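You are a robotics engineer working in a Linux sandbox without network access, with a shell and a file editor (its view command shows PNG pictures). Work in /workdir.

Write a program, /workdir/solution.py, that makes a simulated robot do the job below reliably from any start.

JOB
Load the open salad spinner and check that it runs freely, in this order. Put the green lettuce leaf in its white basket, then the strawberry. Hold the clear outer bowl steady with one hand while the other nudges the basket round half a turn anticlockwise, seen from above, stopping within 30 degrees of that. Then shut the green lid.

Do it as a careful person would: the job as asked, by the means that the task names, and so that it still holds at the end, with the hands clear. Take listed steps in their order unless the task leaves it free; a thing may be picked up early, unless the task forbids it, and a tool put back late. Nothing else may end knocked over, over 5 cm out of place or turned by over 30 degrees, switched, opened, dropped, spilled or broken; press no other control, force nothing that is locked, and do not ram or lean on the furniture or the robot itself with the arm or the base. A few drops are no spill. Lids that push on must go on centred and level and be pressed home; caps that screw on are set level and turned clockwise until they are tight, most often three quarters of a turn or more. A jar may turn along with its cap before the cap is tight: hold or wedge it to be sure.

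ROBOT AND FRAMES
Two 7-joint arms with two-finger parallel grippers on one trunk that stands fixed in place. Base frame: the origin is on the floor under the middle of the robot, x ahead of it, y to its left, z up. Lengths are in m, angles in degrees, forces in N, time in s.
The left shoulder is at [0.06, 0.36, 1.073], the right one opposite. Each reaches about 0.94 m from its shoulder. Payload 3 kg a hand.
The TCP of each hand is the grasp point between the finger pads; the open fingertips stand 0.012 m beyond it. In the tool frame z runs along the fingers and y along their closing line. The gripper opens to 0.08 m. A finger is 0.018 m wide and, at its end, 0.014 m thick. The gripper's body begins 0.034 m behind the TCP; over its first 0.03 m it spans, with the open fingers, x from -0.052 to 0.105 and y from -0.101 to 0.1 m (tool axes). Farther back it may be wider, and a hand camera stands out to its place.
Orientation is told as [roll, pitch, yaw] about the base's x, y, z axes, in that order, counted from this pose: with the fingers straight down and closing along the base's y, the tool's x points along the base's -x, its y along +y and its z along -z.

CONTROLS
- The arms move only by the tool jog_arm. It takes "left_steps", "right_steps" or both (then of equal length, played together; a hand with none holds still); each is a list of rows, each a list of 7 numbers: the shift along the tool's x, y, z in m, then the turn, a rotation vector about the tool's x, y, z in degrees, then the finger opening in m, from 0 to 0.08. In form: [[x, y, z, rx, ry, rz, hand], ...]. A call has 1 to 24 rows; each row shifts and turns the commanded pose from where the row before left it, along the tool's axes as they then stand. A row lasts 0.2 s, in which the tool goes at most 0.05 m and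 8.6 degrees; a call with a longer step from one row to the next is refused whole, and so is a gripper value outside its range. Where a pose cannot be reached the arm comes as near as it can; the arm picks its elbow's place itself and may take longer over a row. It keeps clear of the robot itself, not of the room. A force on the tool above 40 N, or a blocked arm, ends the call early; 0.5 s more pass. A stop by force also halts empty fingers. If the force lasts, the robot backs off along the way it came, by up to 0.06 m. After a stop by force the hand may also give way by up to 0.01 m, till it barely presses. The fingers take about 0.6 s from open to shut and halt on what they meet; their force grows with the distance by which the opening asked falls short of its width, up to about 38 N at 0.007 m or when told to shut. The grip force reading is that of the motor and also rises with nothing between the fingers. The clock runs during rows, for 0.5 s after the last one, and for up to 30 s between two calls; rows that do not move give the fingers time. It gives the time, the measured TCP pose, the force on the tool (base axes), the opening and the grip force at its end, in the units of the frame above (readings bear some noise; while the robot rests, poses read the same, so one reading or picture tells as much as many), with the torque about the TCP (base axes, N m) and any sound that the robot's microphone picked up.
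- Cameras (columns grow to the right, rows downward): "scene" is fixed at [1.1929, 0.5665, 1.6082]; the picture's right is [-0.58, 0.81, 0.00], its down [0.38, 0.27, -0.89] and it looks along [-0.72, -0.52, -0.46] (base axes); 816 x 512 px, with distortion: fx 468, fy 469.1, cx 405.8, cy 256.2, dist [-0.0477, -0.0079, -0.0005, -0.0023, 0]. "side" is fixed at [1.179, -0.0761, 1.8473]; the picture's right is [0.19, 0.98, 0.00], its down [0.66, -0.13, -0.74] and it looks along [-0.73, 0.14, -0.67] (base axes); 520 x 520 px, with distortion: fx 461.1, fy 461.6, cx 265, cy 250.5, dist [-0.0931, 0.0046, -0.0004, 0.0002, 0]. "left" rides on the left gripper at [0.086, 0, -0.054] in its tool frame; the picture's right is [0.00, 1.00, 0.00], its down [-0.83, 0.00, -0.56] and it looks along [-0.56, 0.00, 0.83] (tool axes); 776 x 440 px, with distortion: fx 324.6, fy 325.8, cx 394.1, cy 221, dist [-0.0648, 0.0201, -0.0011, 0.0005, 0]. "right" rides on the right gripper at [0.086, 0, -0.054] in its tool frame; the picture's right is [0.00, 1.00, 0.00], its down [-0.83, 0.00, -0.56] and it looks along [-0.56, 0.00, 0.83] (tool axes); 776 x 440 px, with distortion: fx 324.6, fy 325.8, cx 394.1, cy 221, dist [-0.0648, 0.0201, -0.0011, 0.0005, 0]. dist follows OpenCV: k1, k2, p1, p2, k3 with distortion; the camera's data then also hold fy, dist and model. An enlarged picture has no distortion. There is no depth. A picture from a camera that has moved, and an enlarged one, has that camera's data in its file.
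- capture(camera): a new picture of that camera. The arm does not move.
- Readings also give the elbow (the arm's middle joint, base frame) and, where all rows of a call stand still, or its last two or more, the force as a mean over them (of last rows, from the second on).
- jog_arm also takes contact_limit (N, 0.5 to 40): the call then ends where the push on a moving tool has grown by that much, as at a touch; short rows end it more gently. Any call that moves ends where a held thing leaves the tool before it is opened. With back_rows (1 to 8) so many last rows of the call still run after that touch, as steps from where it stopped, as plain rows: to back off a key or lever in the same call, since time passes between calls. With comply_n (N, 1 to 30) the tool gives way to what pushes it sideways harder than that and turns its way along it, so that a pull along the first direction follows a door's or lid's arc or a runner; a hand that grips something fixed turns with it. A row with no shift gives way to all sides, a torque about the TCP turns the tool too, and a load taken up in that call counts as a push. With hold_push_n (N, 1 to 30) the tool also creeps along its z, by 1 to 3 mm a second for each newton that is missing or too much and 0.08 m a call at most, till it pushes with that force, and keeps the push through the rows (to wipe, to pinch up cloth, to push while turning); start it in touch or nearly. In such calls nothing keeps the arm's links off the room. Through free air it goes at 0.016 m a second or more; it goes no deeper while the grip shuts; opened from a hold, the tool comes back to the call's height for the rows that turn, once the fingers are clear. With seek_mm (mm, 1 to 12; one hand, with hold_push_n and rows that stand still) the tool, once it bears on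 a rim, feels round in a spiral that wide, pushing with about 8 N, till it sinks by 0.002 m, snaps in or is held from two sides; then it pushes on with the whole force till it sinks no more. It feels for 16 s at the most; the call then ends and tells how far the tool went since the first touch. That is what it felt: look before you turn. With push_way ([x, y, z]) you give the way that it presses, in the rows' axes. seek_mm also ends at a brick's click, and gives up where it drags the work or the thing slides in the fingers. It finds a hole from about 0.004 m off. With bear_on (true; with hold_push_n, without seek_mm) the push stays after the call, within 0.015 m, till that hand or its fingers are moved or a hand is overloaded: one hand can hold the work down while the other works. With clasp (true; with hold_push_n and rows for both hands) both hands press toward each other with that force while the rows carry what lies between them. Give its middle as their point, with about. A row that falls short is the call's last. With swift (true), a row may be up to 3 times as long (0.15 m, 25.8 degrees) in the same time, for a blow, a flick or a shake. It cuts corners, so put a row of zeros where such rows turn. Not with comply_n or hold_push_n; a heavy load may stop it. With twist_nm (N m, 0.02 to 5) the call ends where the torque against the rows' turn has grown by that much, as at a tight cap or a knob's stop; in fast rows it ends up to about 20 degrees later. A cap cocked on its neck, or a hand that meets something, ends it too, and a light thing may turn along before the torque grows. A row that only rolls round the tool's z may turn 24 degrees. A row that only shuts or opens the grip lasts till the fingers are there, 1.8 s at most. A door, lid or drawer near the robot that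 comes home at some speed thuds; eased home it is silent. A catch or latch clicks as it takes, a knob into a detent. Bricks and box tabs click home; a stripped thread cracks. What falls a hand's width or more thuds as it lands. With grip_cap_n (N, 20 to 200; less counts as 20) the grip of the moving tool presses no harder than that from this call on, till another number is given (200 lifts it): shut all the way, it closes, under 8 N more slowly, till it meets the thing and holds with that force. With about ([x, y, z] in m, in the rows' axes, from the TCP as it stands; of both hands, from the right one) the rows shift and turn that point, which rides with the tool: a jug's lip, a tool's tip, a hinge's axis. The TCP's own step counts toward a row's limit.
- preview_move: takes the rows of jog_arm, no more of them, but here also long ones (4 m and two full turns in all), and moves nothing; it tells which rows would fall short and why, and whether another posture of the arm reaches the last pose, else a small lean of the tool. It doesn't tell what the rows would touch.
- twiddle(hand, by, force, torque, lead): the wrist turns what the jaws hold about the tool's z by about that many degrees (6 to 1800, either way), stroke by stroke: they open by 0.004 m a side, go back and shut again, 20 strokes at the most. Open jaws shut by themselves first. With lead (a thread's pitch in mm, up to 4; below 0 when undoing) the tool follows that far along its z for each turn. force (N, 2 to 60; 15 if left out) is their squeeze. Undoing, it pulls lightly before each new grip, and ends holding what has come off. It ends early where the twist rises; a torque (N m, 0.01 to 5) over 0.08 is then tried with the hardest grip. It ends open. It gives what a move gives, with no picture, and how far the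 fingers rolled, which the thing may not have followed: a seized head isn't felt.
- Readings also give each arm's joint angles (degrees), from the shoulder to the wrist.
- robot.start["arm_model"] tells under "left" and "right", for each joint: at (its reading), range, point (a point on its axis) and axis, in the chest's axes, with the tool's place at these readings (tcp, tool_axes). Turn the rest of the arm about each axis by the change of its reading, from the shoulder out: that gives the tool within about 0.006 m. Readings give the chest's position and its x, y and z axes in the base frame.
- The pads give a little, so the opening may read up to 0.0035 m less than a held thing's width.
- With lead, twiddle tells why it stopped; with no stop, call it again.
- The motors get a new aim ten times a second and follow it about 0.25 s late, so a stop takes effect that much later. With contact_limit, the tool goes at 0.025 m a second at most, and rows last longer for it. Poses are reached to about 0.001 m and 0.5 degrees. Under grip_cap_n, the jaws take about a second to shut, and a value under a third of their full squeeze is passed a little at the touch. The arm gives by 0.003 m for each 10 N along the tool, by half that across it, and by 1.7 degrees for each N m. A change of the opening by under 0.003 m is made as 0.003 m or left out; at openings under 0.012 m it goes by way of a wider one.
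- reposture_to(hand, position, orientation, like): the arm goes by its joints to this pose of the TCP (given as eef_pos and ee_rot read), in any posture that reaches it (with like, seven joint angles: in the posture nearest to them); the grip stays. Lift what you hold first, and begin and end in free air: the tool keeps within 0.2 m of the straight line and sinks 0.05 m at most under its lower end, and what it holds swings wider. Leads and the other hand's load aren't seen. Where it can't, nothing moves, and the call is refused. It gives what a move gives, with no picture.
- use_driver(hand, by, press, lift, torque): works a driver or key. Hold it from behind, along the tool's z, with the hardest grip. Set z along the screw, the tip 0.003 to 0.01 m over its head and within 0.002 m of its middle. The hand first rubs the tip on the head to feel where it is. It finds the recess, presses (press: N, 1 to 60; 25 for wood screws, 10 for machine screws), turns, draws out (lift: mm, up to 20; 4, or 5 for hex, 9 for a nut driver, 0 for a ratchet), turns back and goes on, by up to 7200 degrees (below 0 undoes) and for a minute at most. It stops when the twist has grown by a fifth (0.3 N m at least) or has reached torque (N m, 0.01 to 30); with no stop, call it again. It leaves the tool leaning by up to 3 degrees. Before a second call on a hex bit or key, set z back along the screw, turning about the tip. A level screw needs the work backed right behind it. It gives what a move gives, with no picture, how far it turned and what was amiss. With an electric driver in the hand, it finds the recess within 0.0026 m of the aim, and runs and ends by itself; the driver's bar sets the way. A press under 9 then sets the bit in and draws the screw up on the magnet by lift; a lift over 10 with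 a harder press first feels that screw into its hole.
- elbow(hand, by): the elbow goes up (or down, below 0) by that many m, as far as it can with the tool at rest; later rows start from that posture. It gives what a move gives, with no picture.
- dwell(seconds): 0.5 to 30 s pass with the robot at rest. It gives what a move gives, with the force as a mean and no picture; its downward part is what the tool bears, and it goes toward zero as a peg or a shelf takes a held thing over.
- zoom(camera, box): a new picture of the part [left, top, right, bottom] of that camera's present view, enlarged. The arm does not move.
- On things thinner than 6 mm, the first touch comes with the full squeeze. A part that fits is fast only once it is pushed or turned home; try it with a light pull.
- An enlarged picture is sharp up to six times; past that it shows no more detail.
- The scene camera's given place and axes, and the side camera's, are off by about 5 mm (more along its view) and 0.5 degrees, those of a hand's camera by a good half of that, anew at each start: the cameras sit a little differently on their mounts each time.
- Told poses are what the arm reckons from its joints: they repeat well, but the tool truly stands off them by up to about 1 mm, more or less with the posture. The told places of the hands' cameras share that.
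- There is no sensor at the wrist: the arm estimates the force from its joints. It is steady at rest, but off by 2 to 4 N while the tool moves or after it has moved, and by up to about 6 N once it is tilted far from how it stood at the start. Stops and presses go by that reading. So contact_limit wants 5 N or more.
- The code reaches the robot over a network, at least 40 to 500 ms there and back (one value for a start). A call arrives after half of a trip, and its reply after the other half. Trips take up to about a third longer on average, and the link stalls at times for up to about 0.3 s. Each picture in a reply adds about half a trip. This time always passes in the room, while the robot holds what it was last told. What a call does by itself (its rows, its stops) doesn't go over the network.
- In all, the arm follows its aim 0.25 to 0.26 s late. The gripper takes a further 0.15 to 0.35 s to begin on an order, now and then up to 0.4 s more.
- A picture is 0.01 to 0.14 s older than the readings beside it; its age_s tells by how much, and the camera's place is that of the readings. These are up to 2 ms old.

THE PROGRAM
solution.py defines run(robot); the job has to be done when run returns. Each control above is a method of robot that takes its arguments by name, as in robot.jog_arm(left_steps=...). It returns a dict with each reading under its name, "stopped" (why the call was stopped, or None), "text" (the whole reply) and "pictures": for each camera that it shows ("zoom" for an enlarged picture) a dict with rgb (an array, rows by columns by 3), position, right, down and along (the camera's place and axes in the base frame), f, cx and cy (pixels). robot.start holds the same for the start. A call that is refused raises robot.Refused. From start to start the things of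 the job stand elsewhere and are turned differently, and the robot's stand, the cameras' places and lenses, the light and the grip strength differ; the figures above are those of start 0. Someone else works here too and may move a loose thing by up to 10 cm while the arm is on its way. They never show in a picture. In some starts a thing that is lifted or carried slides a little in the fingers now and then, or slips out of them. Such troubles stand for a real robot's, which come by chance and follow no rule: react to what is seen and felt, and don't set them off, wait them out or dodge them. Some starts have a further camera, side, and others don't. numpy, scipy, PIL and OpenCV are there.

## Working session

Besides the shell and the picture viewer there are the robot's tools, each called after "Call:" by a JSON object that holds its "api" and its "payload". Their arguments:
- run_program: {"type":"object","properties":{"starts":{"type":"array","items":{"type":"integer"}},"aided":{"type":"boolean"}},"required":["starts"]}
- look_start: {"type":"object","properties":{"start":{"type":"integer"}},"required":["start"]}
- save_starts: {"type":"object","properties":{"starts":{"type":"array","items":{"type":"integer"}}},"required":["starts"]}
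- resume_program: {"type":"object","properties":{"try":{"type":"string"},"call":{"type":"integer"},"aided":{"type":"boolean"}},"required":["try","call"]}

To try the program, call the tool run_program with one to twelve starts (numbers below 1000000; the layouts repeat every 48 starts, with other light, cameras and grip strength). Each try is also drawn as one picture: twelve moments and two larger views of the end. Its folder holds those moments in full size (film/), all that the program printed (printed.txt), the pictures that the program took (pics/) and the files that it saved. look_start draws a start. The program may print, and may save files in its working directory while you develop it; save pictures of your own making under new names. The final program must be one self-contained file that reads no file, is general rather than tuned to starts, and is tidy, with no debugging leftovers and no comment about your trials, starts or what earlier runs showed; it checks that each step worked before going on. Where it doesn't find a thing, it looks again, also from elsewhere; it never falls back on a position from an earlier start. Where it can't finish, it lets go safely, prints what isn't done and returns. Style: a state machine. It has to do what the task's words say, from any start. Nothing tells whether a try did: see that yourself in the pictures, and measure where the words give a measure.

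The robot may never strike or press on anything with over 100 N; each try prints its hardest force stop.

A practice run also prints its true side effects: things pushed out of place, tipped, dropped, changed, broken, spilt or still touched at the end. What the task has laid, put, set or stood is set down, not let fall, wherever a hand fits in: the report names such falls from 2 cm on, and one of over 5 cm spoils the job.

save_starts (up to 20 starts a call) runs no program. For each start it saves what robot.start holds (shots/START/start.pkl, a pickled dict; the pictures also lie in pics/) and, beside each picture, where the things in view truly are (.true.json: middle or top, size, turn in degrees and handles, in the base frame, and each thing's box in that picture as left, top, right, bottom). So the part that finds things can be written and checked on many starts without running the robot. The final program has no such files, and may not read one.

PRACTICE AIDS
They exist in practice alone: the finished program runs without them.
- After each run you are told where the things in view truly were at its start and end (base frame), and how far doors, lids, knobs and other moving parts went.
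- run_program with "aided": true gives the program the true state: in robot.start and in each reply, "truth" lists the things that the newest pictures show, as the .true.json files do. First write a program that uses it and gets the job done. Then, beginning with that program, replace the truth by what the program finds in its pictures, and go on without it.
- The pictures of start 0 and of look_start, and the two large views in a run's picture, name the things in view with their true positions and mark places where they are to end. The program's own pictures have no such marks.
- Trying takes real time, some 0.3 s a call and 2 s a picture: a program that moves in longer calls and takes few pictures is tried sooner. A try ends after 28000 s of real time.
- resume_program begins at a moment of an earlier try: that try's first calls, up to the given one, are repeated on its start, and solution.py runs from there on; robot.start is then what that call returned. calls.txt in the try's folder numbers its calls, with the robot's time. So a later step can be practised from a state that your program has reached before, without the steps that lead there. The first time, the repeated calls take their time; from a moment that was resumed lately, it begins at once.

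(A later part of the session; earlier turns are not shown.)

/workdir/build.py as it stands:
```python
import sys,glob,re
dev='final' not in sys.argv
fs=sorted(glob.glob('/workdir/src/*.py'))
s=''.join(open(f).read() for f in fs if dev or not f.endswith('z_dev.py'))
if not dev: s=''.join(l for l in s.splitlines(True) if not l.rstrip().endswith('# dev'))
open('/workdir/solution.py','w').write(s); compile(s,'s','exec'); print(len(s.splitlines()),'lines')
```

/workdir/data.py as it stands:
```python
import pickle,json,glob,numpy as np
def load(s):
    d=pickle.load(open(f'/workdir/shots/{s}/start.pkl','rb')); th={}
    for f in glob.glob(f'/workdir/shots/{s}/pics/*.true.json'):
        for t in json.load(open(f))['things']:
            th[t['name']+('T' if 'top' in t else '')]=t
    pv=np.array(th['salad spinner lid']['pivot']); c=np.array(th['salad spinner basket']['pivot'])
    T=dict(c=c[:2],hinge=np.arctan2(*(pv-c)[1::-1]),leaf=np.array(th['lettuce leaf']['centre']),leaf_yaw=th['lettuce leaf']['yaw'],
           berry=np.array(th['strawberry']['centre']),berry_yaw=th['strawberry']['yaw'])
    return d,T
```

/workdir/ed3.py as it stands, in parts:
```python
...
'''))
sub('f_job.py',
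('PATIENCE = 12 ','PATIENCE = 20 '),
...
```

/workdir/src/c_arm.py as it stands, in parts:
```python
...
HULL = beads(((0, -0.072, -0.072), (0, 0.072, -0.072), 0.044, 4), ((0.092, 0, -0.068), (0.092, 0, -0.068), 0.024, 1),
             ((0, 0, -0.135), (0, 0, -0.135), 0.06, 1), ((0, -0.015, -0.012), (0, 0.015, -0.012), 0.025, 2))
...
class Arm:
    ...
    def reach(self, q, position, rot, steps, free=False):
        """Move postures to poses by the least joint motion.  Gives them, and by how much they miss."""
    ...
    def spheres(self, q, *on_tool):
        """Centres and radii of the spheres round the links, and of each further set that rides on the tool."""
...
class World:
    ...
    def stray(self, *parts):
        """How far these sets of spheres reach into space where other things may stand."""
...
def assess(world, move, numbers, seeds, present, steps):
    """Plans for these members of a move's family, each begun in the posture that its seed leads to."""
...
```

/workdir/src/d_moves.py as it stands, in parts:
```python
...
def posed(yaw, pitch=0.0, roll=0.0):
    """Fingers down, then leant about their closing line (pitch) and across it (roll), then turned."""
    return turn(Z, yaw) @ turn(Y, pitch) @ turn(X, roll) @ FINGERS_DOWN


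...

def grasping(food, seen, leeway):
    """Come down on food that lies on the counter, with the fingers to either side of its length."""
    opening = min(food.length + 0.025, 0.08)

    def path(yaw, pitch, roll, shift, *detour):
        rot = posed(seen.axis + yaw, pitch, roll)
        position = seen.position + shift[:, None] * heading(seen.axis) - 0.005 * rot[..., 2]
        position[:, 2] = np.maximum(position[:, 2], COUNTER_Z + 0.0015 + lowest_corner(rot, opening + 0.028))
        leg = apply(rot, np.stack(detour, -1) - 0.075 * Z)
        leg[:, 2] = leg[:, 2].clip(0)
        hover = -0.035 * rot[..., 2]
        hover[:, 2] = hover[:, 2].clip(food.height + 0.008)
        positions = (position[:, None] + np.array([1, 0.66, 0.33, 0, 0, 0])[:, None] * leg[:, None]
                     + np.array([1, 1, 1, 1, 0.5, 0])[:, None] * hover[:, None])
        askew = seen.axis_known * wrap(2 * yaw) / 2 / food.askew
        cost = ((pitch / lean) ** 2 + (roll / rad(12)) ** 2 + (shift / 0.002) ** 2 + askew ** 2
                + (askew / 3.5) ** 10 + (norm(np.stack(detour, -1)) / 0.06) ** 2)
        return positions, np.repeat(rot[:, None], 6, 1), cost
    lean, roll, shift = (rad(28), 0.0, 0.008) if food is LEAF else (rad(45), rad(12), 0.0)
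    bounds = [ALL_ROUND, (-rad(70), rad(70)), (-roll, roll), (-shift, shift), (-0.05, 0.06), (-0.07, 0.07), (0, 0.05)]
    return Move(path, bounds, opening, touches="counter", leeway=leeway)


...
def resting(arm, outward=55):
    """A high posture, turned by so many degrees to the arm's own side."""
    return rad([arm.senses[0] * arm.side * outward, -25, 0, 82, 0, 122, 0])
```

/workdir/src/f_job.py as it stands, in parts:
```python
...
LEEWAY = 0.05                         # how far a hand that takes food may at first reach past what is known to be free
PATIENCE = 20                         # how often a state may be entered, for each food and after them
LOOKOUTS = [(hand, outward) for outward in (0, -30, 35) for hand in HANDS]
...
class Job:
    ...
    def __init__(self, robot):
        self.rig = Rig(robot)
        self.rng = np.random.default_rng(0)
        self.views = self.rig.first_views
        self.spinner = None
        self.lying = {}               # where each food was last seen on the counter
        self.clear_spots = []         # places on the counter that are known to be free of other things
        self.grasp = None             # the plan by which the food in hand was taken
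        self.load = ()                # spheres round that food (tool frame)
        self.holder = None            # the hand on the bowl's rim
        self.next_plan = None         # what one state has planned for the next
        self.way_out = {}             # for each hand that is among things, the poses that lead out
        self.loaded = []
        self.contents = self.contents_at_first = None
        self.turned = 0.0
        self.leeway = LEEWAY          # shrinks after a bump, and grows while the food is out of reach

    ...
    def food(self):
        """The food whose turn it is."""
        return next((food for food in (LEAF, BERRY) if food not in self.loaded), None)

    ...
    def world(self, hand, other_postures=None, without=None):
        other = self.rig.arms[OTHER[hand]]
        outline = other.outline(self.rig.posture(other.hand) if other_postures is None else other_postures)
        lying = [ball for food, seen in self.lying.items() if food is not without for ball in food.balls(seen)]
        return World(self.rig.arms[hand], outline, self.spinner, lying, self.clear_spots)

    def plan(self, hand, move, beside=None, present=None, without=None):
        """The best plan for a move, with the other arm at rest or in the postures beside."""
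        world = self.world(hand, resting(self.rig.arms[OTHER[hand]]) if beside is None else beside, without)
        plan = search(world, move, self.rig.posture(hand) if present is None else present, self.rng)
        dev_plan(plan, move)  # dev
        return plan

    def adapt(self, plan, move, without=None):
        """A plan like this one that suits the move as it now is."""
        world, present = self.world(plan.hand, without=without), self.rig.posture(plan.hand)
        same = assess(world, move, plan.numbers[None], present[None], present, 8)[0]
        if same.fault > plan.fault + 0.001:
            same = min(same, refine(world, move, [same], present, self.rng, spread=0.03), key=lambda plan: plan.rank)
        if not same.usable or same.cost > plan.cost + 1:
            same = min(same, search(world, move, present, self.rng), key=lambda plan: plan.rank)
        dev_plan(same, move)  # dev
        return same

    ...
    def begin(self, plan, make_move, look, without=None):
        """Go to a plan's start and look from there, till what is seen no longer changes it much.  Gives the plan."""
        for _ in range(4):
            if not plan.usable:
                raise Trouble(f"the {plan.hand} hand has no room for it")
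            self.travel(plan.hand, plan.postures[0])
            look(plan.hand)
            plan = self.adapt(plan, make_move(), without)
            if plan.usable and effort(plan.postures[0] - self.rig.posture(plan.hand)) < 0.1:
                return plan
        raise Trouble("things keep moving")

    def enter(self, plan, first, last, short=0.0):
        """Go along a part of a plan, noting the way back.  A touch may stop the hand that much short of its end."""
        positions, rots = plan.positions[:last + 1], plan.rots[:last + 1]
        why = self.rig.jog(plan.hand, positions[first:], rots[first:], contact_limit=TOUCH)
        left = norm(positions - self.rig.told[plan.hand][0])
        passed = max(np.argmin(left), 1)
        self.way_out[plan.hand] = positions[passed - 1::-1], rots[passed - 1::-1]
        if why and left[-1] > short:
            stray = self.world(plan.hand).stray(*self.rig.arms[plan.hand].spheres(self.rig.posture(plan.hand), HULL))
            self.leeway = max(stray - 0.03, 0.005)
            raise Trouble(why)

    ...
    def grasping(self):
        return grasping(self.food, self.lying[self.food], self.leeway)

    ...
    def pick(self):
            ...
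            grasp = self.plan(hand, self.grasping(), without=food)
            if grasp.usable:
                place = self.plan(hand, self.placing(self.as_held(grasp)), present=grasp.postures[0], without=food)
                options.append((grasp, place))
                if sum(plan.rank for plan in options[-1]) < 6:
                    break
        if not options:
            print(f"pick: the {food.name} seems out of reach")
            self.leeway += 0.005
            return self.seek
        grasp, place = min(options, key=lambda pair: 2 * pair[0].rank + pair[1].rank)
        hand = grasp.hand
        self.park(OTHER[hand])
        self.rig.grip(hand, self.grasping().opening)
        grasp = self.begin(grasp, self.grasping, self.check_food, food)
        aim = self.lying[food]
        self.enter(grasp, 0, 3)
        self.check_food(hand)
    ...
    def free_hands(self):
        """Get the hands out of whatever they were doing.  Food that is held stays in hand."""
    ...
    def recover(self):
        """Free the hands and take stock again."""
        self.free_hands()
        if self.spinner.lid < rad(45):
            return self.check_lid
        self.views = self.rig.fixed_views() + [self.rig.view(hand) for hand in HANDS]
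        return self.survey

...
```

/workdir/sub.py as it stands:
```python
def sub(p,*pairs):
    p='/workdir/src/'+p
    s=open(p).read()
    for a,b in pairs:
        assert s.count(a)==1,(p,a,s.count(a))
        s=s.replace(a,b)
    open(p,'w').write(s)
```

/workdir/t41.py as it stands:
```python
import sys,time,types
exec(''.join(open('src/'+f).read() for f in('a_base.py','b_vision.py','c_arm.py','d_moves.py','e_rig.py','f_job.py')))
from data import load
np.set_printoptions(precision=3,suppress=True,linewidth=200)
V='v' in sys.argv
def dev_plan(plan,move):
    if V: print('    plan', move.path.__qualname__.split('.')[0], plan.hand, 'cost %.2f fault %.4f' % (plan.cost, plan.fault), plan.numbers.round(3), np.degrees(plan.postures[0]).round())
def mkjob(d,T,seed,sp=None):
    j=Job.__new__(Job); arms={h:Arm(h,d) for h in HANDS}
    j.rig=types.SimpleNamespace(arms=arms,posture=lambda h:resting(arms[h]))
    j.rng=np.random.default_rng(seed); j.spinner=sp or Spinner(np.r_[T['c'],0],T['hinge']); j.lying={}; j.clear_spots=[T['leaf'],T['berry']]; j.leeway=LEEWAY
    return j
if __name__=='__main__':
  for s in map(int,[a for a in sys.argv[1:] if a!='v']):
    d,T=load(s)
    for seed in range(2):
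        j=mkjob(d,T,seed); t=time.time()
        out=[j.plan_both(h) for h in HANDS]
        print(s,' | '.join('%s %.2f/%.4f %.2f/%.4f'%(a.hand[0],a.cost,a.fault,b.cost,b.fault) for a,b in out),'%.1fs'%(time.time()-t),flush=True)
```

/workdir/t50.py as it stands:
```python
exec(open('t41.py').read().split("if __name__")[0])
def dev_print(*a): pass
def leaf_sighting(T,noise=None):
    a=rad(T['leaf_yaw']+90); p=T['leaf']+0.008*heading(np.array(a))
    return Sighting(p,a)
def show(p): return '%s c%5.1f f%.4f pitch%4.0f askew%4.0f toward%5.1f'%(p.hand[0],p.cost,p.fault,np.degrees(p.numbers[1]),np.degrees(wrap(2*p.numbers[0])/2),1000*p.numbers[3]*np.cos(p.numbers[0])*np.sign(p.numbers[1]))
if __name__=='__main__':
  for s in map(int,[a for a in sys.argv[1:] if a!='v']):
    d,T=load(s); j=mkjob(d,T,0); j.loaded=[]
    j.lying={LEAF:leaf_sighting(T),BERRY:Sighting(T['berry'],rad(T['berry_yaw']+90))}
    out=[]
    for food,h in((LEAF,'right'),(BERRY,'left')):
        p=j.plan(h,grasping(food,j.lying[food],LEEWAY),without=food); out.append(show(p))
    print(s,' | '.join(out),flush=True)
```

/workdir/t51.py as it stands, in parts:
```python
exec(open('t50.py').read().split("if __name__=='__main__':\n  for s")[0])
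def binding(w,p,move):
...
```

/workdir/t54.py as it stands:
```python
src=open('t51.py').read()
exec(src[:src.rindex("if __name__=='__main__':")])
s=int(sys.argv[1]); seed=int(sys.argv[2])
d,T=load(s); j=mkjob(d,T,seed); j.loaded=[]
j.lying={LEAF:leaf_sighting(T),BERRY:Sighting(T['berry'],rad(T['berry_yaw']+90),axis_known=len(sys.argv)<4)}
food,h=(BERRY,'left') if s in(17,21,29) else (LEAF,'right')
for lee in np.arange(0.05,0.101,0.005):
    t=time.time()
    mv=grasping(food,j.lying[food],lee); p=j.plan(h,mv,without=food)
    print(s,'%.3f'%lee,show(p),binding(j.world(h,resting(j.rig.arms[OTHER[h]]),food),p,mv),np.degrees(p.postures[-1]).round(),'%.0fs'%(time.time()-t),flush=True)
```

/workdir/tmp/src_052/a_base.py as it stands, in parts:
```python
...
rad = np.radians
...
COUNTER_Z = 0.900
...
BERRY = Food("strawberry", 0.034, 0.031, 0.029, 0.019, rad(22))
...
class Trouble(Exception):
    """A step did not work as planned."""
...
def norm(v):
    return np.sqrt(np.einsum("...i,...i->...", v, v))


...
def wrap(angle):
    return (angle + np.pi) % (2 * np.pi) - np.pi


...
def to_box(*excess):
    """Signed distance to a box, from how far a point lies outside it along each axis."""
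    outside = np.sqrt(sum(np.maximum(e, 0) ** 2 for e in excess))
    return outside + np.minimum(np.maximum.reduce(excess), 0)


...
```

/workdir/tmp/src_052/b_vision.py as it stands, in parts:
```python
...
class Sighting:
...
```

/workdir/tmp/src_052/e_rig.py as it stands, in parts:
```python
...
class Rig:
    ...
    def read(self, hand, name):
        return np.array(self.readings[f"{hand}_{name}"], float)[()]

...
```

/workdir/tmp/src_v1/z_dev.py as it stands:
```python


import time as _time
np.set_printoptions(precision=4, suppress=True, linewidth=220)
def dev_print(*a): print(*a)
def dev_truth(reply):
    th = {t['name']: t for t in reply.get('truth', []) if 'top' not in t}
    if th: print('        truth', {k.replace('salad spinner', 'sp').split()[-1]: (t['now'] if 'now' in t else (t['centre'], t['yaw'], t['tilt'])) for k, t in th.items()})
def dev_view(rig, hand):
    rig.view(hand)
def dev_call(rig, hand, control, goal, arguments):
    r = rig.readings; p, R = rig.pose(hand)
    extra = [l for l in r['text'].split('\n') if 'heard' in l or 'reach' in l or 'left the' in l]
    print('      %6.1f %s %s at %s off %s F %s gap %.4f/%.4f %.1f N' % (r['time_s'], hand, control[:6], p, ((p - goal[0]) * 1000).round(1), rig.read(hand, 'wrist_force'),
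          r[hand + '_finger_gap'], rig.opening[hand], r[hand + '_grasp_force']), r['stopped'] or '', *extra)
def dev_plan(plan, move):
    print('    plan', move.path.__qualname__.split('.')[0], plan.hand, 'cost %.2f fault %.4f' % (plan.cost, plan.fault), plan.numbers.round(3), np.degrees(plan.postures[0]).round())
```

```bash
cd /workdir; cat > t55.py <<'EOF'
src=open('t51.py').read()
exec(src[:src.rindex("if __name__=='__main__':")])
d,T=load(21); j=mkjob(d,T,0); j.loaded=[]
arm=j.rig.arms['left']
for pos,ax,num,q0,stop in (([0.8248,0.4325],60,[0.185,0.275,-0.209,0,-0.005,0.011,0.012],[-54,71,81,67,-52,80,83],[0.807,0.4694,1.0095]),([0.8238,0.431],65,[0.124,0.274,-0.209,0,0.003,0.009,0.024],[-54,69,80,70,-51,77,85],[0.8051,0.4562,1.0011]),([0.8324,0.5115],55,[-0.191,0.04,-0.177,0,-0.003,0.013,0.003],[-42,57,53,56,-33,79,42],[0.8194,0.5332,1.0072])):
    seen=Sighting(np.r_[pos,COUNTER_Z+0.0145],rad(ax)); mv=grasping(BERRY,seen,0.05)
    j.clear_spots=[T['leaf'],T['berry'],seen.position]
    w=j.world('left',resting(j.rig.arms['right']))
    p=assess(w,mv,np.array([num],float),rad([q0]),rad(q0),8)[0]
    q,_=arm.reach(p.postures[0],np.array(stop),p.rots[-1],4,free=True)
    c,r=map(np.concatenate,zip(*arm.spheres(q,arm.palm)))
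    st=np.array([w.stray((c[i:i+1],r[i:i+1])) for i in range(len(r))])
    jug=to_box(np.hypot(c[:,0]-0.921,c[:,1]-0.486)-0.055,c[:,2]-1.05)-r
    print('stop',stop,'hull stray',w.stray(*arm.spheres(q,HULL)))
    o=np.argsort(-st)[:6]; print(np.c_[o,c[o],r[o],st[o],jug[o]])
    o=np.argsort(jug)[:3]; print(np.c_[o,c[o],r[o],st[o],jug[o]])
EOF
python t55.py; grep -h "force on the tool changed" -B6 runs/05[2-8]*/printed.txt | grep -B6 "^pick" | cut -c1-220 | head -60
```

```text
stop [0.807, 0.4694, 1.0095] hull stray 0.053153165042183204
[[43.     0.79   0.519  1.155  0.048  0.046  0.084]
 [42.     0.794  0.509  1.127  0.048  0.039  0.059]
 [38.     0.811  0.525  1.068  0.018  0.031  0.046]
 [32.     0.861  0.48   1.108  0.03   0.029  0.028]
 [37.     0.812  0.522  1.057  0.018  0.029  0.042]
 [55.     0.828  0.526  1.046  0.005  0.027  0.041]]
[[20.     0.867  0.467  1.072  0.018  0.012  0.005]
 [21.     0.854  0.471  1.07   0.018  0.006  0.006]
 [19.     0.88   0.463  1.075  0.018  0.022  0.007]]
stop [0.8051, 0.4562, 1.0011] hull stray 0.04153966004762205
[[43.     0.787  0.505  1.147  0.048  0.034  0.078]
 [18.     0.783  0.517  1.182  0.054  0.032  0.104]
 [42.     0.791  0.496  1.119  0.048  0.027  0.054]
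 [15.     0.697  0.541  1.179  0.052  0.024  0.166]
 [16.     0.739  0.529  1.188  0.052  0.024  0.139]
 [32.     0.859  0.468  1.099  0.03   0.021  0.02 ]]
[[20.     0.865  0.455  1.064  0.018  0.006 -0.002]
 [19.     0.879  0.452  1.067  0.018  0.016 -0.001]
 [53.     0.893  0.456  1.056  0.006  0.019  0.   ]]
stop [0.8194, 0.5332, 1.0072] hull stray 0.023932018731834426
[[56.     0.774  0.604  1.129  0.028  0.019  0.127]
 [18.     0.801  0.563  1.196  0.054  0.018  0.116]
 [43.     0.805  0.557  1.16   0.048  0.014  0.088]
 [38.     0.838  0.569  1.077  0.018  0.011  0.05 ]
 [42.     0.808  0.552  1.13   0.048  0.011  0.063]
 [49.     0.841  0.583  1.052  0.005  0.011  0.066]]
[[20.     0.863  0.492  1.071  0.018  0.     0.003]
 [19.     0.872  0.482  1.073  0.018  0.     0.005]
 [21.     0.853  0.502  1.068  0.018  0.     0.005]]
pick: the lettuce leaf is out of reach
pick: stopped in row 2 (right hand): the force on the tool changed by as much as was asked; the commanded pose now lies on the row's line, as far along as the tool got
--
        36.9 right repost at [ 0.7814 -0.3876  0.9966] off [-0.2 -0.3 -0.4] F [-0.4  1.1 -0.2] gap 0.0800/0.0800 0.1 N 
    food lettuce leaf [ 0.7922 -0.3641] -83 w 0.84 eyes 1 ERR [  2.2 -12.1] 1
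    plan grasping right cost 7.41 fault 0.0003 [ 0.223  0.273  0.    -0.001  0.006 -0.018  0.026] [-46.  72.  83.  66. -55.  91.  90.]
        40.1 right jog_ar at [ 0.7956 -0.373   0.9486] off [-0.2  0.6 -0.1] F [-0.5  1.  -0.4] gap 0.0800/0.0800 0.1 N 
    food lettuce leaf [ 0.792  -0.3655] -83 w 0.83 eyes 1 ERR [  2.  -13.5] 1
        42.0 right jog_ar at [ 0.7945 -0.3697  0.9336] off [ 1.9 -5.  18.6] F [-0.4  1.   1.4] gap 0.0800/0.0800 0.2 N stopped in row 2 (right hand): the force on the tool changed by as much as was asked; the 
pick: stopped in row 2 (right hand): the force on the tool changed by as much as was asked; the commanded pose now lies on the row's line, as far along as the tool got
```

```bash
cd /workdir; cp -r src tmp/src_060; cat > ed4.py <<'EOF'
from sub import sub
sub('d_moves.py',
('''def grasping(food, seen, leeway):
    """Come down on food that lies on the counter, with the fingers to either side of its length."""
    opening = min(food.length + 0.025, 0.08)

    def path(yaw, pitch, roll, shift, *detour):
        rot = posed(seen.axis + yaw, pitch, roll)
''','''def grasping(food, seen, leeway, shunned=()):
    """Come down on food that lies on the counter, with the fingers to either side of its length.

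    More leeway also allows a grip that is farther off square.  Closing lines like the shunned ones are avoided.
    """
    opening, limit = min(food.length + 0.025, 0.08), rad(45) + 10 * max(leeway - 0.07, 0)

    def path(yaw, pitch, roll, shift, *detour):
        off = seen.axis_known * wrap(2 * yaw) / 2
        rot = posed(seen.axis + yaw - off + off.clip(-limit, limit), pitch, roll)
'''),
('''        askew = seen.axis_known * wrap(2 * yaw) / 2 / food.askew
        cost = ((pitch / lean) ** 2 + (roll / rad(12)) ** 2 + (shift / 0.002) ** 2 + askew ** 2
                + (askew / 3.5) ** 10 + (norm(np.stack(detour, -1)) / 0.06) ** 2)
''','''        cost = ((pitch / lean) ** 2 + (roll / rad(12)) ** 2 + (shift / 0.002) ** 2 + (off / food.askew) ** 2
                + (norm(np.stack(detour, -1)) / 0.06) ** 2
                + sum(8 * np.exp(-(norm(np.cross(rot[..., 1], line)) / 0.35) ** 2) for line in shunned))
'''))
EOF
python ed4.py
cat > t56.py <<'EOF'
src=open('t51.py').read()
exec(src[:src.rindex("if __name__=='__main__':")])
CL=[(0.921,0.486,0.055,1.05),(0.912,0.28,0.04,1.09),(0.912,0.17,0.04,1.09),(1.02,0.387,0.055,1.05)]
def clutter(arm,q):
    c,r=(np.concatenate(v,a) for v,a in zip(zip(*arm.spheres(q,arm.palm)),(-2,0)))
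    return np.min([to_box(np.hypot(c[...,0]-x,c[...,1]-y)-R,c[...,2]-h)-r for x,y,R,h in CL],(0,-1))
d,T=load(21); j=mkjob(d,T,int(sys.argv[4])); j.loaded=[]
seen=Sighting(np.r_[float(sys.argv[1]),float(sys.argv[2]),0.9145],rad(float(sys.argv[3])))
j.lying={BERRY:seen}; j.clear_spots.append(seen.position); arm=j.rig.arms['left']
lee,shun=0.07,[]
for k in range(14):
    mv=grasping(BERRY,seen,lee,shun); p=j.plan('left',mv,without=BERRY); w=j.world('left',resting(j.rig.arms['right']),BERRY)
    cl=clutter(arm,p.postures)
    print('%.3f'%lee,show(p),binding(w,p,mv),np.degrees(p.postures[-1]).round(),'clutter',(1000*cl).round(),flush=True)
    if not p.usable: lee+=0.005; continue
    if cl.min()>0: print('OK'); break
    i=np.argmax(cl<=0); lee=max(w.stray(*arm.spheres(p.postures[i],HULL))-0.025,0.01); shun.append(p.rots[0][:,1])
EOF
export OMP_NUM_THREADS=1 OPENBLAS_NUM_THREADS=1; (python t56.py 0.824 0.431 62 0 > tmp/o1 & python t56.py 0.832 0.511 55 0 > tmp/o2 & wait); cat tmp/o1 tmp/o2
```

```text
0.070 l c  6.6 f0.0001 pitch  17 askew  11 toward  0.0 links-lid 14.9 stray 55 [-49.  77.  77.  67. -55.  72.  86.] clutter [  8. -10. -25. -25. -29. -27.]
0.025 l c 11.1 f0.0118 pitch   9 askew  -5 toward  0.0 links-lid 3.2 stray 37 [-49.  83.  86.  66. -70.  80.  74.] clutter [38. 24.  8. -4. -4. -2.]
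0.030 l c 11.1 f0.0092 pitch  10 askew  -1 toward  0.0 links-lid 5.9 palm-lid 10.0 stray 39 [-49.  81.  83.  67. -67.  78.  77.] clutter [ 11.   5.   2.  -9. -10.  -8.]
0.035 l c 12.3 f0.0060 pitch  12 askew   1 toward  0.0 links-lid 9.2 palm-lid 7.0 stray 41 [-49.  80.  81.  67. -63.  76.  79.] clutter [  5.  -1.  -5. -14. -16. -13.]
0.040 l c 14.3 f0.0036 pitch  14 askew   8 toward  0.0 links-lid 11.4 palm-lid 13.3 stray 44 [-49.  77.  77.  68. -57.  72.  85.] clutter [ 13.  -5. -14. -19. -23. -21.]
0.013 l c 10.2 f0.0166 pitch   5 askew -15 toward  0.0 links-lid -1.6 palm-lid 14.1 stray 29 [-48.  85.  88.  66. -75.  82.  65.] clutter [63. 44. 27.  4.  3.  3.]
0.018 l c 11.6 f0.0150 pitch   7 askew -11 toward  0.0 links-lid 0.2 palm-lid 16.9 stray 33 [-48.  84.  87.  66. -73.  81.  68.] clutter [59. 38. 24.  5.  5.  4.]
0.023 l c 13.3 f0.0128 pitch   8 askew  -8 toward  0.0 links-lid 2.2 stray 35 [-48.  84.  87.  66. -71.  81.  71.] clutter [29. 20. 11. -1. -1.  2.]
0.028 l c 16.1 f0.0105 pitch   9 askew  -4 toward  0.0 links-lid 4.5 palm-lid 14.0 stray 38 [-49.  82.  84.  66. -68.  79.  75.] clutter [15. 10.  2. -6. -7. -4.]
0.033 l c 17.6 f0.0075 pitch  11 askew  -1 toward  0.0 links-lid 7.5 palm-lid 2.8 stray 40 [-48.  81.  83.  66. -65.  78.  77.] clutter [ 14.   6.   1. -11. -12. -10.]
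0.038 l c 21.0 f0.0044 pitch  13 askew   4 toward  0.0 links-lid 10.6 palm-lid 7.5 stray 42 [-49.  79.  80.  67. -61.  75.  82.] clutter [  6.  -6.  -8. -17. -19. -17.]
0.043 l c 23.7 f0.0028 pitch  14 askew   7 toward  0.0 links-lid 12.2 stray 45 [-49.  78.  78.  68. -58.  73.  83.] clutter [ 21.   2. -10. -19. -23. -21.]
0.017 l c 13.3 f0.0152 pitch   6 askew -12 toward  0.0 links-lid -0.1 palm-lid 9.4 stray 32 [-48.  84.  88.  66. -73.  81.  67.] clutter [49. 33. 19.  5.  4.  4.]
0.022 l c 17.4 f0.0132 pitch   8 askew  -8 toward  0.0 links-lid 1.8 palm-lid 19.0 stray 35 [-48.  83.  86.  66. -71.  80.  71.] clutter [43. 25. 17.  0.  0.  3.]
0.070 l c  2.9 f0.0000 pitch   3 askew -11 toward  0.0 stray 27 [-41.  65.  53.  58. -39.  70.  45.] clutter [ 26.   1. -21. -30. -33. -34.]
0.010 l c  7.5 f0.0001 pitch  41 askew -36 toward -0.0 links-lid 18.9 stray 10 [ -59.   63.   57.   90.  -88.   23. -127.] clutter [96. 74. 53. 33. 19.  9.]
OK
```

```bash
cd /workdir; cat > ed5.py <<'EOF'
from sub import sub
sub('d_moves.py',
('def grasping(food, seen, leeway, shunned=()):','def grasping(food, seen, leeway):'),
('''    More leeway also allows a grip that is farther off square.  Closing lines like the shunned ones are avoided.
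''','''    A grip far off square tends to squeeze the food out, so it is allowed only once much leeway has not helped.
'''),
('''                + (norm(np.stack(detour, -1)) / 0.06) ** 2
                + sum(8 * np.exp(-(norm(np.cross(rot[..., 1], line)) / 0.35) ** 2) for line in shunned))
''','''                + (norm(np.stack(detour, -1)) / 0.06) ** 2)
'''),
('max(leeway - 0.07, 0)','max(leeway - 0.08, 0)'))
sub('f_job.py',
('''    def adapt(self, plan, move, without=None):
        """A plan like this one that suits the move as it now is."""
''','''    def adapt(self, plan, move, tolerance, without=None):
        """A plan like this one that suits the move as it now is, and the posture that the arm has taken."""
'''),
('if same.fault > plan.fault + 0.001:','if same.fault > plan.fault + tolerance:'),
('''        for _ in range(4):
            if not plan.usable:''','''        for tolerance in (0.001, 0.001, 0.002, 0.004):
            if not plan.usable:'''),
('plan = self.adapt(plan, make_move(), without)','plan = self.adapt(plan, make_move(), tolerance, without)'),
('raise Trouble("things keep moving")','raise Trouble("the plan does not settle")'),
('self.leeway = max(stray - 0.03, 0.005)','self.leeway = max(stray - 0.035, 0.0)'),
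('''        self.free_hands()
        if self.spinner.lid < rad(45):''','''        self.free_hands()
        self.leeway += LEEWAY_STEP
        if self.spinner.lid < rad(45):'''),
('''            self.leeway += 0.005
''','''            self.leeway += LEEWAY_STEP
'''),
('''PATIENCE = 20 ''','''LEEWAY_STEP = 0.005
PATIENCE = 20 '''),
('# shrinks after a bump, and grows while the food is out of reach','# shrinks after a bump, and grows with each attempt that fails'))
EOF
python ed5.py; diff -r tmp/src_052 src; python build.py
export OMP_NUM_THREADS=1 OPENBLAS_NUM_THREADS=1; (python t54.py 21 0 > tmp/o1 & python t54.py 21 1 > tmp/o2 & wait); cat tmp/o1 tmp/o2
```

```text
diff -r tmp/src_052/c_arm.py src/c_arm.py
157c157,158
<         wide = np.minimum.reduce([room(links, *things.values()) - 0.010,
---
>         wide = np.minimum.reduce([room(links, things["counter"]) - 0.022,
>                                   room(links, things["bowl"], things["lid"]) - 0.010,
diff -r tmp/src_052/d_moves.py src/d_moves.py
35,36c35,39
<     """Come down on food that lies on the counter, with the fingers to either side of its length."""
<     opening = min(food.length + 0.025, 0.08)
---
>     """Come down on food that lies on the counter, with the fingers to either side of its length.
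> 
>     A grip far off square tends to squeeze the food out, so it is allowed only once much leeway has not helped.
>     """
>     opening, limit = min(food.length + 0.025, 0.08), rad(45) + 10 * max(leeway - 0.08, 0)
39c42,43
<         rot = posed(seen.axis + yaw, pitch, roll)
---
>         off = seen.axis_known * wrap(2 * yaw) / 2
>         rot = posed(seen.axis + yaw - off + off.clip(-limit, limit), pitch, roll)
48,50c52,53
<         askew = seen.axis_known * wrap(2 * yaw) / 2 / food.askew
<         cost = ((pitch / lean) ** 2 + (roll / rad(12)) ** 2 + (shift / 0.005) ** 2 + askew ** 2
<                 + (askew / 3.5) ** 10 + (norm(np.stack(detour, -1)) / 0.06) ** 2)
---
>         cost = ((pitch / lean) ** 2 + (roll / rad(12)) ** 2 + (shift / 0.002) ** 2 + (off / food.askew) ** 2
>                 + (norm(np.stack(detour, -1)) / 0.06) ** 2)
diff -r tmp/src_052/f_job.py src/f_job.py
10c10,11
< PATIENCE = 12                         # how often a state may be entered, for each food and after them
---
> LEEWAY_STEP = 0.005
> PATIENCE = 20                         # how often a state may be entered, for each food and after them
33c34
<         self.leeway = LEEWAY          # shrinks after a bump
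---
>         self.leeway = LEEWAY          # shrinks after a bump, and grows with each attempt that fails
80,81c81,82
<     def adapt(self, plan, move, without=None):
<         """A plan like this one that suits the move as it now is."""
---
>     def adapt(self, plan, move, tolerance, without=None):
>         """A plan like this one that suits the move as it now is, and the posture that the arm has taken."""
84c85
<         if same.fault > plan.fault + 0.001:
---
>         if same.fault > plan.fault + tolerance:
113c114
<         for _ in range(4):
---
>         for tolerance in (0.001, 0.001, 0.002, 0.004):
118c119
<             plan = self.adapt(plan, make_move(), without)
---
>             plan = self.adapt(plan, make_move(), tolerance, without)
121c122
<         raise Trouble("things keep moving")
---
>         raise Trouble("the plan does not settle")
132c133
<             self.leeway = max(stray - 0.03, 0.005)
---
>             self.leeway = max(stray - 0.035, 0.0)
164c165
<             if aim < 0.7 * food.width:
---
>             if aim < 0.8 * food.width:
222a224,226
>         before = self.lying.get(food)
>         if before and not seen.axis_known and norm(seen.position - before.position) < 0.01:
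>             seen = replace(seen, axis=before.axis, axis_known=before.axis_known)
308,309c312,314
<             self.leeway += 0.01
<             raise Trouble(f"the {food.name} is out of reach")
---
>             print(f"pick: the {food.name} seems out of reach")
>             self.leeway += LEEWAY_STEP
>             return self.seek
335a341
>         self.leeway = LEEWAY
340d345
<         self.leeway = LEEWAY
474a480
>         self.leeway += LEEWAY_STEP
1599 lines
21 0.050 l c 11.4 f0.0136 pitch  38 askew  33 toward  0.0 links-bowl 12.5 links-lid 9.5 palm-bowl -10.5 palm-lid -5.5 fing-bowl 2.9 stray 64 [ 22.  47. -23.  76. -19.  78. -73.] 6s
21 0.055 l c 12.1 f0.0123 pitch  37 askew  36 toward  0.0 links-bowl 18.4 links-lid 9.8 palm-bowl -9.3 palm-lid -4.2 fing-lid 12.6 stray 67 [ 24.  49. -28.  74. -14.  79. -74.] 6s
21 0.060 l c 13.6 f0.0109 pitch  36 askew  38 toward  0.0 links-lid 4.9 palm-bowl -7.8 palm-lid -2.8 fing-bowl 18.1 stray 71 [ 18.  48. -19.  72. -18.  82. -70.] 6s
21 0.065 l c 15.4 f0.0093 pitch  34 askew  51 toward  0.0 links-bowl 10.6 links-lid 9.5 palm-bowl -6.3 palm-lid -1.3 stray 74 [ 33.  57. -46.  71.   7.  82. -78.] 6s
21 0.070 l c 18.6 f0.0074 pitch -34 askew  62 toward  0.0 links-bowl 9.0 links-lid 11.7 palm-counter 4.9 palm-bowl -4.4 palm-lid 0.6 fing-bowl 9.3 stray 77 [ 32.  59. -47.  67.   9.  86. 102.] 6s
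21 0.075 l c 12.3 f0.0038 pitch  22 askew -21 toward -0.0 links-lid 11.2 palm-lid 7.5 stray 79 j2 [-56.  92.  97.  76. -68.  96.  64.] 6s
21 0.080 l c 11.7 f0.0006 pitch  23 askew -19 toward -0.0 links-lid 14.5 palm-lid 16.6 stray 81 j2 [-56.  91.  96.  76. -67.  95.  66.] 3s
21 0.085 l c 10.9 f0.0004 pitch  25 askew -10 toward -0.0 links-lid 14.9 palm-lid 10.7 stray 85 j2 [-56.  91.  96.  75. -66.  96.  74.] 3s
21 0.090 l c 11.1 f0.0000 pitch -27 askew   4 toward -0.0 links-lid 16.2 palm-counter 15.3 stray 87 [-55.  84.  88.  74. -57.  92. -97.] 3s
21 0.095 l c 10.7 f0.0000 pitch  25 askew -10 toward -0.0 links-lid 15.4 palm-lid 11.1 stray 85 j2 [-56.  92.  97.  75. -67.  97.  74.] 3s
21 0.100 l c 10.6 f0.0000 pitch -26 askew   7 toward -0.0 links-lid 15.5 palm-counter 17.3 stray 86 j2 [-55.  91.  96.  74. -67.  97. -91.] 3s
21 0.050 l c 11.6 f0.0135 pitch  38 askew  33 toward  0.0 links-bowl 2.4 palm-bowl -10.5 palm-lid -5.5 fing-bowl 0.1 stray 64 [ 43.  63. -59.  77.  14.  77. -90.] 6s
21 0.055 l c 12.2 f0.0123 pitch  37 askew  36 toward  0.0 links-bowl 18.5 links-lid 10.1 palm-bowl -9.2 palm-lid -4.3 fing-bowl 4.0 stray 67 [ 24.  49. -29.  74. -13.  79. -75.] 5s
21 0.060 l c 13.2 f0.0109 pitch  36 askew  39 toward  0.0 links-bowl 6.3 links-lid 17.4 palm-bowl -7.9 palm-lid -2.7 fing-bowl 14.2 stray 71 [ 36.  58. -49.  72.   7.  81. -82.] 6s
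21 0.065 l c 11.3 f0.0092 pitch  20 askew -20 toward -0.0 links-lid 6.0 palm-lid 13.6 stray 74 j2 [-58.  91.  96.  79. -69.  94.  66.] 6s
21 0.070 l c 11.5 f0.0071 pitch  21 askew -19 toward -0.0 links-lid 7.9 palm-lid 14.5 stray 77 j2 [-57.  92.  97.  78. -70.  95.  66.] 6s
21 0.075 l c 11.4 f0.0039 pitch  22 askew -20 toward -0.0 links-lid 11.3 palm-lid 17.1 stray 79 j2 [-56.  91.  97.  77. -68.  96.  65.] 6s
21 0.080 l c 11.7 f0.0006 pitch  23 askew -19 toward -0.0 links-lid 14.4 palm-lid 16.8 stray 80 j2 [-56.  92.  96.  76. -67.  96.  66.] 3s
21 0.085 l c 11.3 f0.0000 pitch  25 askew -10 toward -0.0 links-lid 15.9 palm-lid 10.2 stray 84 [-55.  90.  95.  74. -65.  96.  73.] 3s
21 0.090 l c 10.8 f0.0003 pitch -26 askew   5 toward -0.0 links-lid 14.7 palm-counter 17.3 stray 86 j2 [-55.  91.  95.  75. -66.  96. -93.] 3s
21 0.095 l c 10.6 f0.0000 pitch -26 askew   6 toward -0.0 links-lid 15.3 palm-counter 17.9 stray 85 j2 [-55.  92.  97.  74. -68.  98. -92.] 3s
21 0.100 l c 10.6 f0.0003 pitch -26 askew   7 toward -0.0 links-lid 14.7 palm-counter 18.0 stray 86 [-55.  91.  96.  74. -67.  97. -91.] 3s
```

```bash
cd /workdir; export OMP_NUM_THREADS=1 OPENBLAS_NUM_THREADS=1; (python t50.py $(seq 0 23) > tmp/o1 & python t50.py $(seq 24 47) > tmp/o2 & wait); cat tmp/o1 tmp/o2
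```

```text
0 r c  1.3 f0.0000 pitch  16 askew   4 toward  0.1 | l c  1.1 f0.0000 pitch   3 askew   7 toward -0.0
1 r c  0.8 f0.0000 pitch  -7 askew  -3 toward  0.0 | l c  0.6 f0.0000 pitch -12 askew  -1 toward -0.0
2 r c  0.6 f0.0000 pitch  -5 askew  -2 toward  0.3 | l c  0.5 f0.0000 pitch  -1 askew  -1 toward  0.0
3 r c  1.4 f0.0000 pitch -12 askew   5 toward  0.0 | l c  1.6 f0.0000 pitch -31 askew  -3 toward  0.0
4 r c  5.5 f0.0004 pitch -21 askew -15 toward -0.0 | l c  0.7 f0.0000 pitch  14 askew   2 toward  0.0
5 r c  0.5 f0.0000 pitch   0 askew  -0 toward  0.2 | l c  1.0 f0.0000 pitch -17 askew  -8 toward  0.0
6 r c 11.0 f0.0005 pitch -32 askew  26 toward  0.5 | l c  0.5 f0.0000 pitch  -0 askew  -1 toward -0.0
7 r c  2.1 f0.0000 pitch -19 askew  -5 toward  0.1 | l c  0.8 f0.0000 pitch  -0 askew   2 toward  0.0
8 r c  1.0 f0.0000 pitch   1 askew   1 toward -0.1 | l c  0.9 f0.0000 pitch -21 askew  -7 toward  0.0
9 r c  1.6 f0.0000 pitch  18 askew   4 toward  0.1 | l c  0.6 f0.0000 pitch   5 askew  -1 toward -0.0
10 r c  0.5 f0.0000 pitch  -1 askew  -0 toward -0.2 | l c  1.4 f0.0000 pitch  11 askew   1 toward -0.0
11 r c  1.2 f0.0000 pitch -15 askew   3 toward  0.1 | l c  1.1 f0.0000 pitch  -4 askew  -3 toward  0.0
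12 r c  4.5 f0.0005 pitch -18 askew  -9 toward -0.0 | l c  1.1 f0.0000 pitch -19 askew   9 toward  0.0
13 r c  7.1 f0.0005 pitch -32 askew  17 toward  0.2 | l c  0.4 f0.0000 pitch   1 askew  -1 toward -0.0
14 r c  0.6 f0.0000 pitch   5 askew   1 toward  0.1 | l c  0.7 f0.0000 pitch  -2 askew   4 toward  0.0
15 r c  0.5 f0.0000 pitch   1 askew  -1 toward  0.1 | l c  1.2 f0.0000 pitch  -0 askew  -9 toward  0.0
16 r c  0.5 f0.0000 pitch   0 askew  -1 toward  0.3 | l c  1.8 f0.0000 pitch -24 askew  13 toward -0.0
17 r c  0.5 f0.0000 pitch   2 askew   1 toward -0.1 | l c  5.6 f0.0000 pitch -34 askew -11 toward  0.0
18 r c 27.6 f0.0084 pitch  46 askew  42 toward  4.5 | l c  1.5 f0.0000 pitch -23 askew  -5 toward -0.0
19 r c  1.6 f0.0000 pitch  -2 askew   8 toward -0.0 | l c  1.0 f0.0000 pitch -21 askew  -5 toward -0.0
20 r c  5.4 f0.0006 pitch  20 askew  14 toward -0.1 | l c  0.5 f0.0000 pitch -10 askew  -2 toward  0.0
21 r c  3.4 f0.0000 pitch -19 askew  -7 toward  0.1 | l c 11.4 f0.0135 pitch  38 askew  33 toward  0.0
22 r c  0.4 f0.0000 pitch  -1 askew  -0 toward  0.1 | l c  1.9 f0.0000 pitch   4 askew  -9 toward -0.0
23 r c  0.5 f0.0000 pitch   2 askew  -1 toward -0.2 | l c  1.0 f0.0000 pitch -17 askew   9 toward  0.0
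24 r c 13.1 f0.0002 pitch  50 askew -25 toward -0.1 | l c  1.0 f0.0000 pitch  22 askew  -6 toward  0.0
25 r c  0.7 f0.0000 pitch  -9 askew   0 toward -0.1 | l c  4.4 f0.0001 pitch -14 askew   3 toward  0.0
26 r c  0.5 f0.0000 pitch  -0 askew   2 toward  0.0 | l c  2.0 f0.0000 pitch -24 askew  14 toward -0.0
27 r c  0.5 f0.0000 pitch  -4 askew   2 toward  0.1 | l c  0.4 f0.0000 pitch   2 askew   1 toward  0.0
28 r c  1.0 f0.0000 pitch -14 askew  -2 toward  0.2 | l c  2.0 f0.0000 pitch  29 askew -13 toward  0.0
29 r c  0.9 f0.0000 pitch -15 askew   1 toward  0.3 | l c  7.3 f0.0005 pitch  17 askew -18 toward  0.0
30 r c 30.5 f0.0068 pitch  12 askew  31 toward  6.9 | l c  1.0 f0.0000 pitch  24 askew  -7 toward  0.0
31 r c  1.0 f0.0000 pitch  15 askew  -1 toward  0.0 | l c  3.2 f0.0000 pitch  -1 askew  -0 toward -0.0
32 r c  0.5 f0.0000 pitch   3 askew   2 toward -0.0 | l c  0.5 f0.0000 pitch  -6 askew   1 toward -0.0
33 r c  2.8 f0.0000 pitch  21 askew   6 toward  0.1 | l c  3.0 f0.0000 pitch -21 askew  15 toward  0.0
34 r c  1.2 f0.0000 pitch  -2 askew  -0 toward  0.1 | l c  3.1 f0.0000 pitch  -0 askew  -1 toward  0.0
35 r c  0.7 f0.0000 pitch  -6 askew   2 toward -0.0 | l c  0.9 f0.0000 pitch -22 askew  -7 toward -0.0
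36 r c  0.8 f0.0000 pitch -11 askew  -2 toward  0.2 | l c  2.1 f0.0000 pitch  23 askew -14 toward  0.0
37 r c  1.2 f0.0000 pitch -11 askew  -2 toward -0.0 | l c  3.1 f0.0000 pitch   0 askew  -1 toward  0.0
38 r c  0.6 f0.0000 pitch  -4 askew  -1 toward -0.0 | l c  0.6 f0.0000 pitch -12 askew  -2 toward  0.0
39 r c  8.0 f0.0006 pitch -21 askew -23 toward -0.1 | l c  0.5 f0.0000 pitch  -6 askew  -2 toward -0.0
40 r c  2.8 f0.0000 pitch  17 askew   7 toward  0.1 | l c  0.6 f0.0000 pitch  -9 askew  -5 toward -0.0
41 r c  0.5 f0.0000 pitch  -2 askew  -2 toward  0.1 | l c  3.0 f0.0000 pitch  -0 askew   0 toward  0.0
42 r c  0.6 f0.0000 pitch  -7 askew  -2 toward -0.0 | l c  0.6 f0.0000 pitch  -8 askew  -6 toward  0.0
43 r c  1.8 f0.0000 pitch  16 askew   4 toward  0.1 | l c  3.0 f0.0000 pitch -24 askew  15 toward  0.0
44 r c  4.3 f0.0004 pitch -16 askew  -8 toward  0.0 | l c  2.7 f0.0000 pitch  28 askew -16 toward -0.0
45 r c  0.7 f0.0000 pitch  -9 askew   3 toward -0.1 | l c  3.8 f0.0000 pitch  43 askew  15 toward  0.0
46 r c  4.5 f0.0005 pitch -17 askew -10 toward  0.0 | l c  2.7 f0.0000 pitch  38 askew  11 toward -0.0
47 r c  2.4 f0.0000 pitch  18 askew   5 toward  0.1 | l c  2.3 f0.0000 pitch  -3 askew  -8 toward -0.0
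```

```bash
cd /workdir; export OMP_NUM_THREADS=1 OPENBLAS_NUM_THREADS=1; (python t54.py 18 0 > tmp/o1 & python t54.py 30 1 > tmp/o2 & wait); cat tmp/o1 tmp/o2; ls -d runs/*_start18 runs/*_start66 runs/*_start114; python - <<'EOF'
from data import load
import numpy as np
d,T=load(18); print(T)
EOF
```

```text
18 0.050 r c 27.6 f0.0084 pitch  46 askew  42 toward  4.5 palm-counter 10.7 stray 0 [  60.   77.  -34.   38.   -0.   34. -129.] 4s
18 0.055 r c 21.4 f0.0071 pitch  44 askew  45 toward  1.5 palm-counter 14.9 stray 0 j4 [  57.   77.  -30.   35.   -1.   35. -134.] 4s
18 0.060 r c 19.0 f0.0065 pitch  44 askew  44 toward  0.6 palm-counter 12.8 stray 0 j4 [  57.   78.  -31.   34.   -0.   35. -133.] 4s
18 0.065 r c 33.8 f0.0075 pitch  44 askew  63 toward -0.8 palm-counter 13.4 stray 0 j4 [  57.   78.  -30.   33.   -0.   35. -134.] 4s
18 0.070 r c 20.4 f0.0074 pitch  45 askew  43 toward  1.8 palm-counter 13.0 palm-bowl 17.8 stray 0 [  58.   78.  -32.   36.   -1.   34. -131.] 4s
18 0.075 r c 19.3 f0.0069 pitch  44 askew  44 toward  0.5 palm-counter 12.1 stray 0 j4 [  58.   78.  -31.   35.   -0.   35. -133.] 4s
18 0.080 r c 40.3 f0.0080 pitch  43 askew  65 toward  2.0 palm-counter 16.0 stray 0 j4 [  57.   77.  -29.   35.   -1.   35. -134.] 4s
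18 0.085 r c 45.6 f0.0014 pitch  46 askew  55 toward  4.5 palm-counter 11.2 stray 11 j4 [  56.   78.  -25.   34.   -7.   33. -134.] 4s
18 0.090 r c 22.9 f0.0006 pitch  46 askew  50 toward -0.1 palm-counter 11.6 stray 0 j4 [  54.   78.  -23.   34.   -6.   31. -138.] 2s
18 0.095 r c 22.9 f0.0006 pitch  46 askew  50 toward  0.3 palm-counter 11.7 stray 0 j4 [  55.   78.  -24.   34.   -4.   31. -139.] 2s
18 0.100 r c 22.9 f0.0006 pitch  46 askew  50 toward  0.5 palm-counter 11.6 stray 0 j4 [  54.   78.  -24.   34.   -5.   31. -138.] 2s
30 0.050 r c 30.5 f0.0068 pitch  12 askew  31 toward  6.9 links-lid 8.3 stray 57 [-41.  88.  95.  64. -79.  98.  77.] 5s
30 0.055 r c 28.8 f0.0038 pitch  12 askew  28 toward  7.0 links-lid 11.3 stray 59 [-42.  86.  91.  64. -75.  96.  79.] 5s
30 0.060 r c 21.4 f0.0009 pitch  14 askew  24 toward  5.7 links-lid 14.2 stray 61 [-42.  83.  87.  64. -69.  92.  82.] 5s
30 0.065 r c  8.4 f0.0002 pitch  17 askew  12 toward -0.1 links-lid 14.8 palm-lid 15.6 stray 65 [-44.  75.  76.  68. -54.  82.  92.] 3s
30 0.070 r c  8.1 f0.0004 pitch  18 askew   9 toward -0.0 links-lid 14.6 palm-lid 17.9 stray 66 [-43.  71.  70.  70. -47.  78.  92.] 3s
30 0.075 r c  8.5 f0.0004 pitch -20 askew   3 toward -0.1 links-lid 14.6 stray 70 [-42.  64.  60.  73. -33.  71. -87.] 3s
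30 0.080 r c  8.0 f0.0005 pitch  18 askew   9 toward -0.1 links-lid 14.5 stray 66 [-43.  72.  71.  70. -48.  78.  93.] 3s
30 0.085 r c  8.0 f0.0006 pitch  17 askew   9 toward  0.0 links-lid 14.4 stray 68 [-43.  72.  72.  69. -49.  79.  93.] 3s
30 0.090 r c  8.0 f0.0002 pitch  18 askew   9 toward  0.1 links-lid 14.8 stray 68 [-43.  71.  70.  70. -47.  78.  92.] 3s
30 0.095 r c  8.0 f0.0004 pitch  18 askew   8 toward -0.4 links-lid 14.6 stray 67 [-43.  69.  68.  70. -44.  76.  93.] 3s
30 0.100 r c  7.9 f0.0005 pitch  19 askew   6 toward  0.1 links-lid 14.5 stray 72 [-43.  68.  65.  71. -41.  74.  93.] 3s
runs/036_start18
runs/043_start66
runs/044_start66
runs/045_start66
runs/046_start66
runs/047_start114
{'c': array([0.452, 0.463]), 'hinge': np.float64(1.9088624496317226), 'leaf': array([0.71 , 0.287, 0.904]), 'leaf_yaw': -121.0, 'berry': array([0.325, 0.733, 0.914]), 'berry_yaw': -48.0}
```

```bash
cd /workdir; python build.py
```

```text
1599 lines
```

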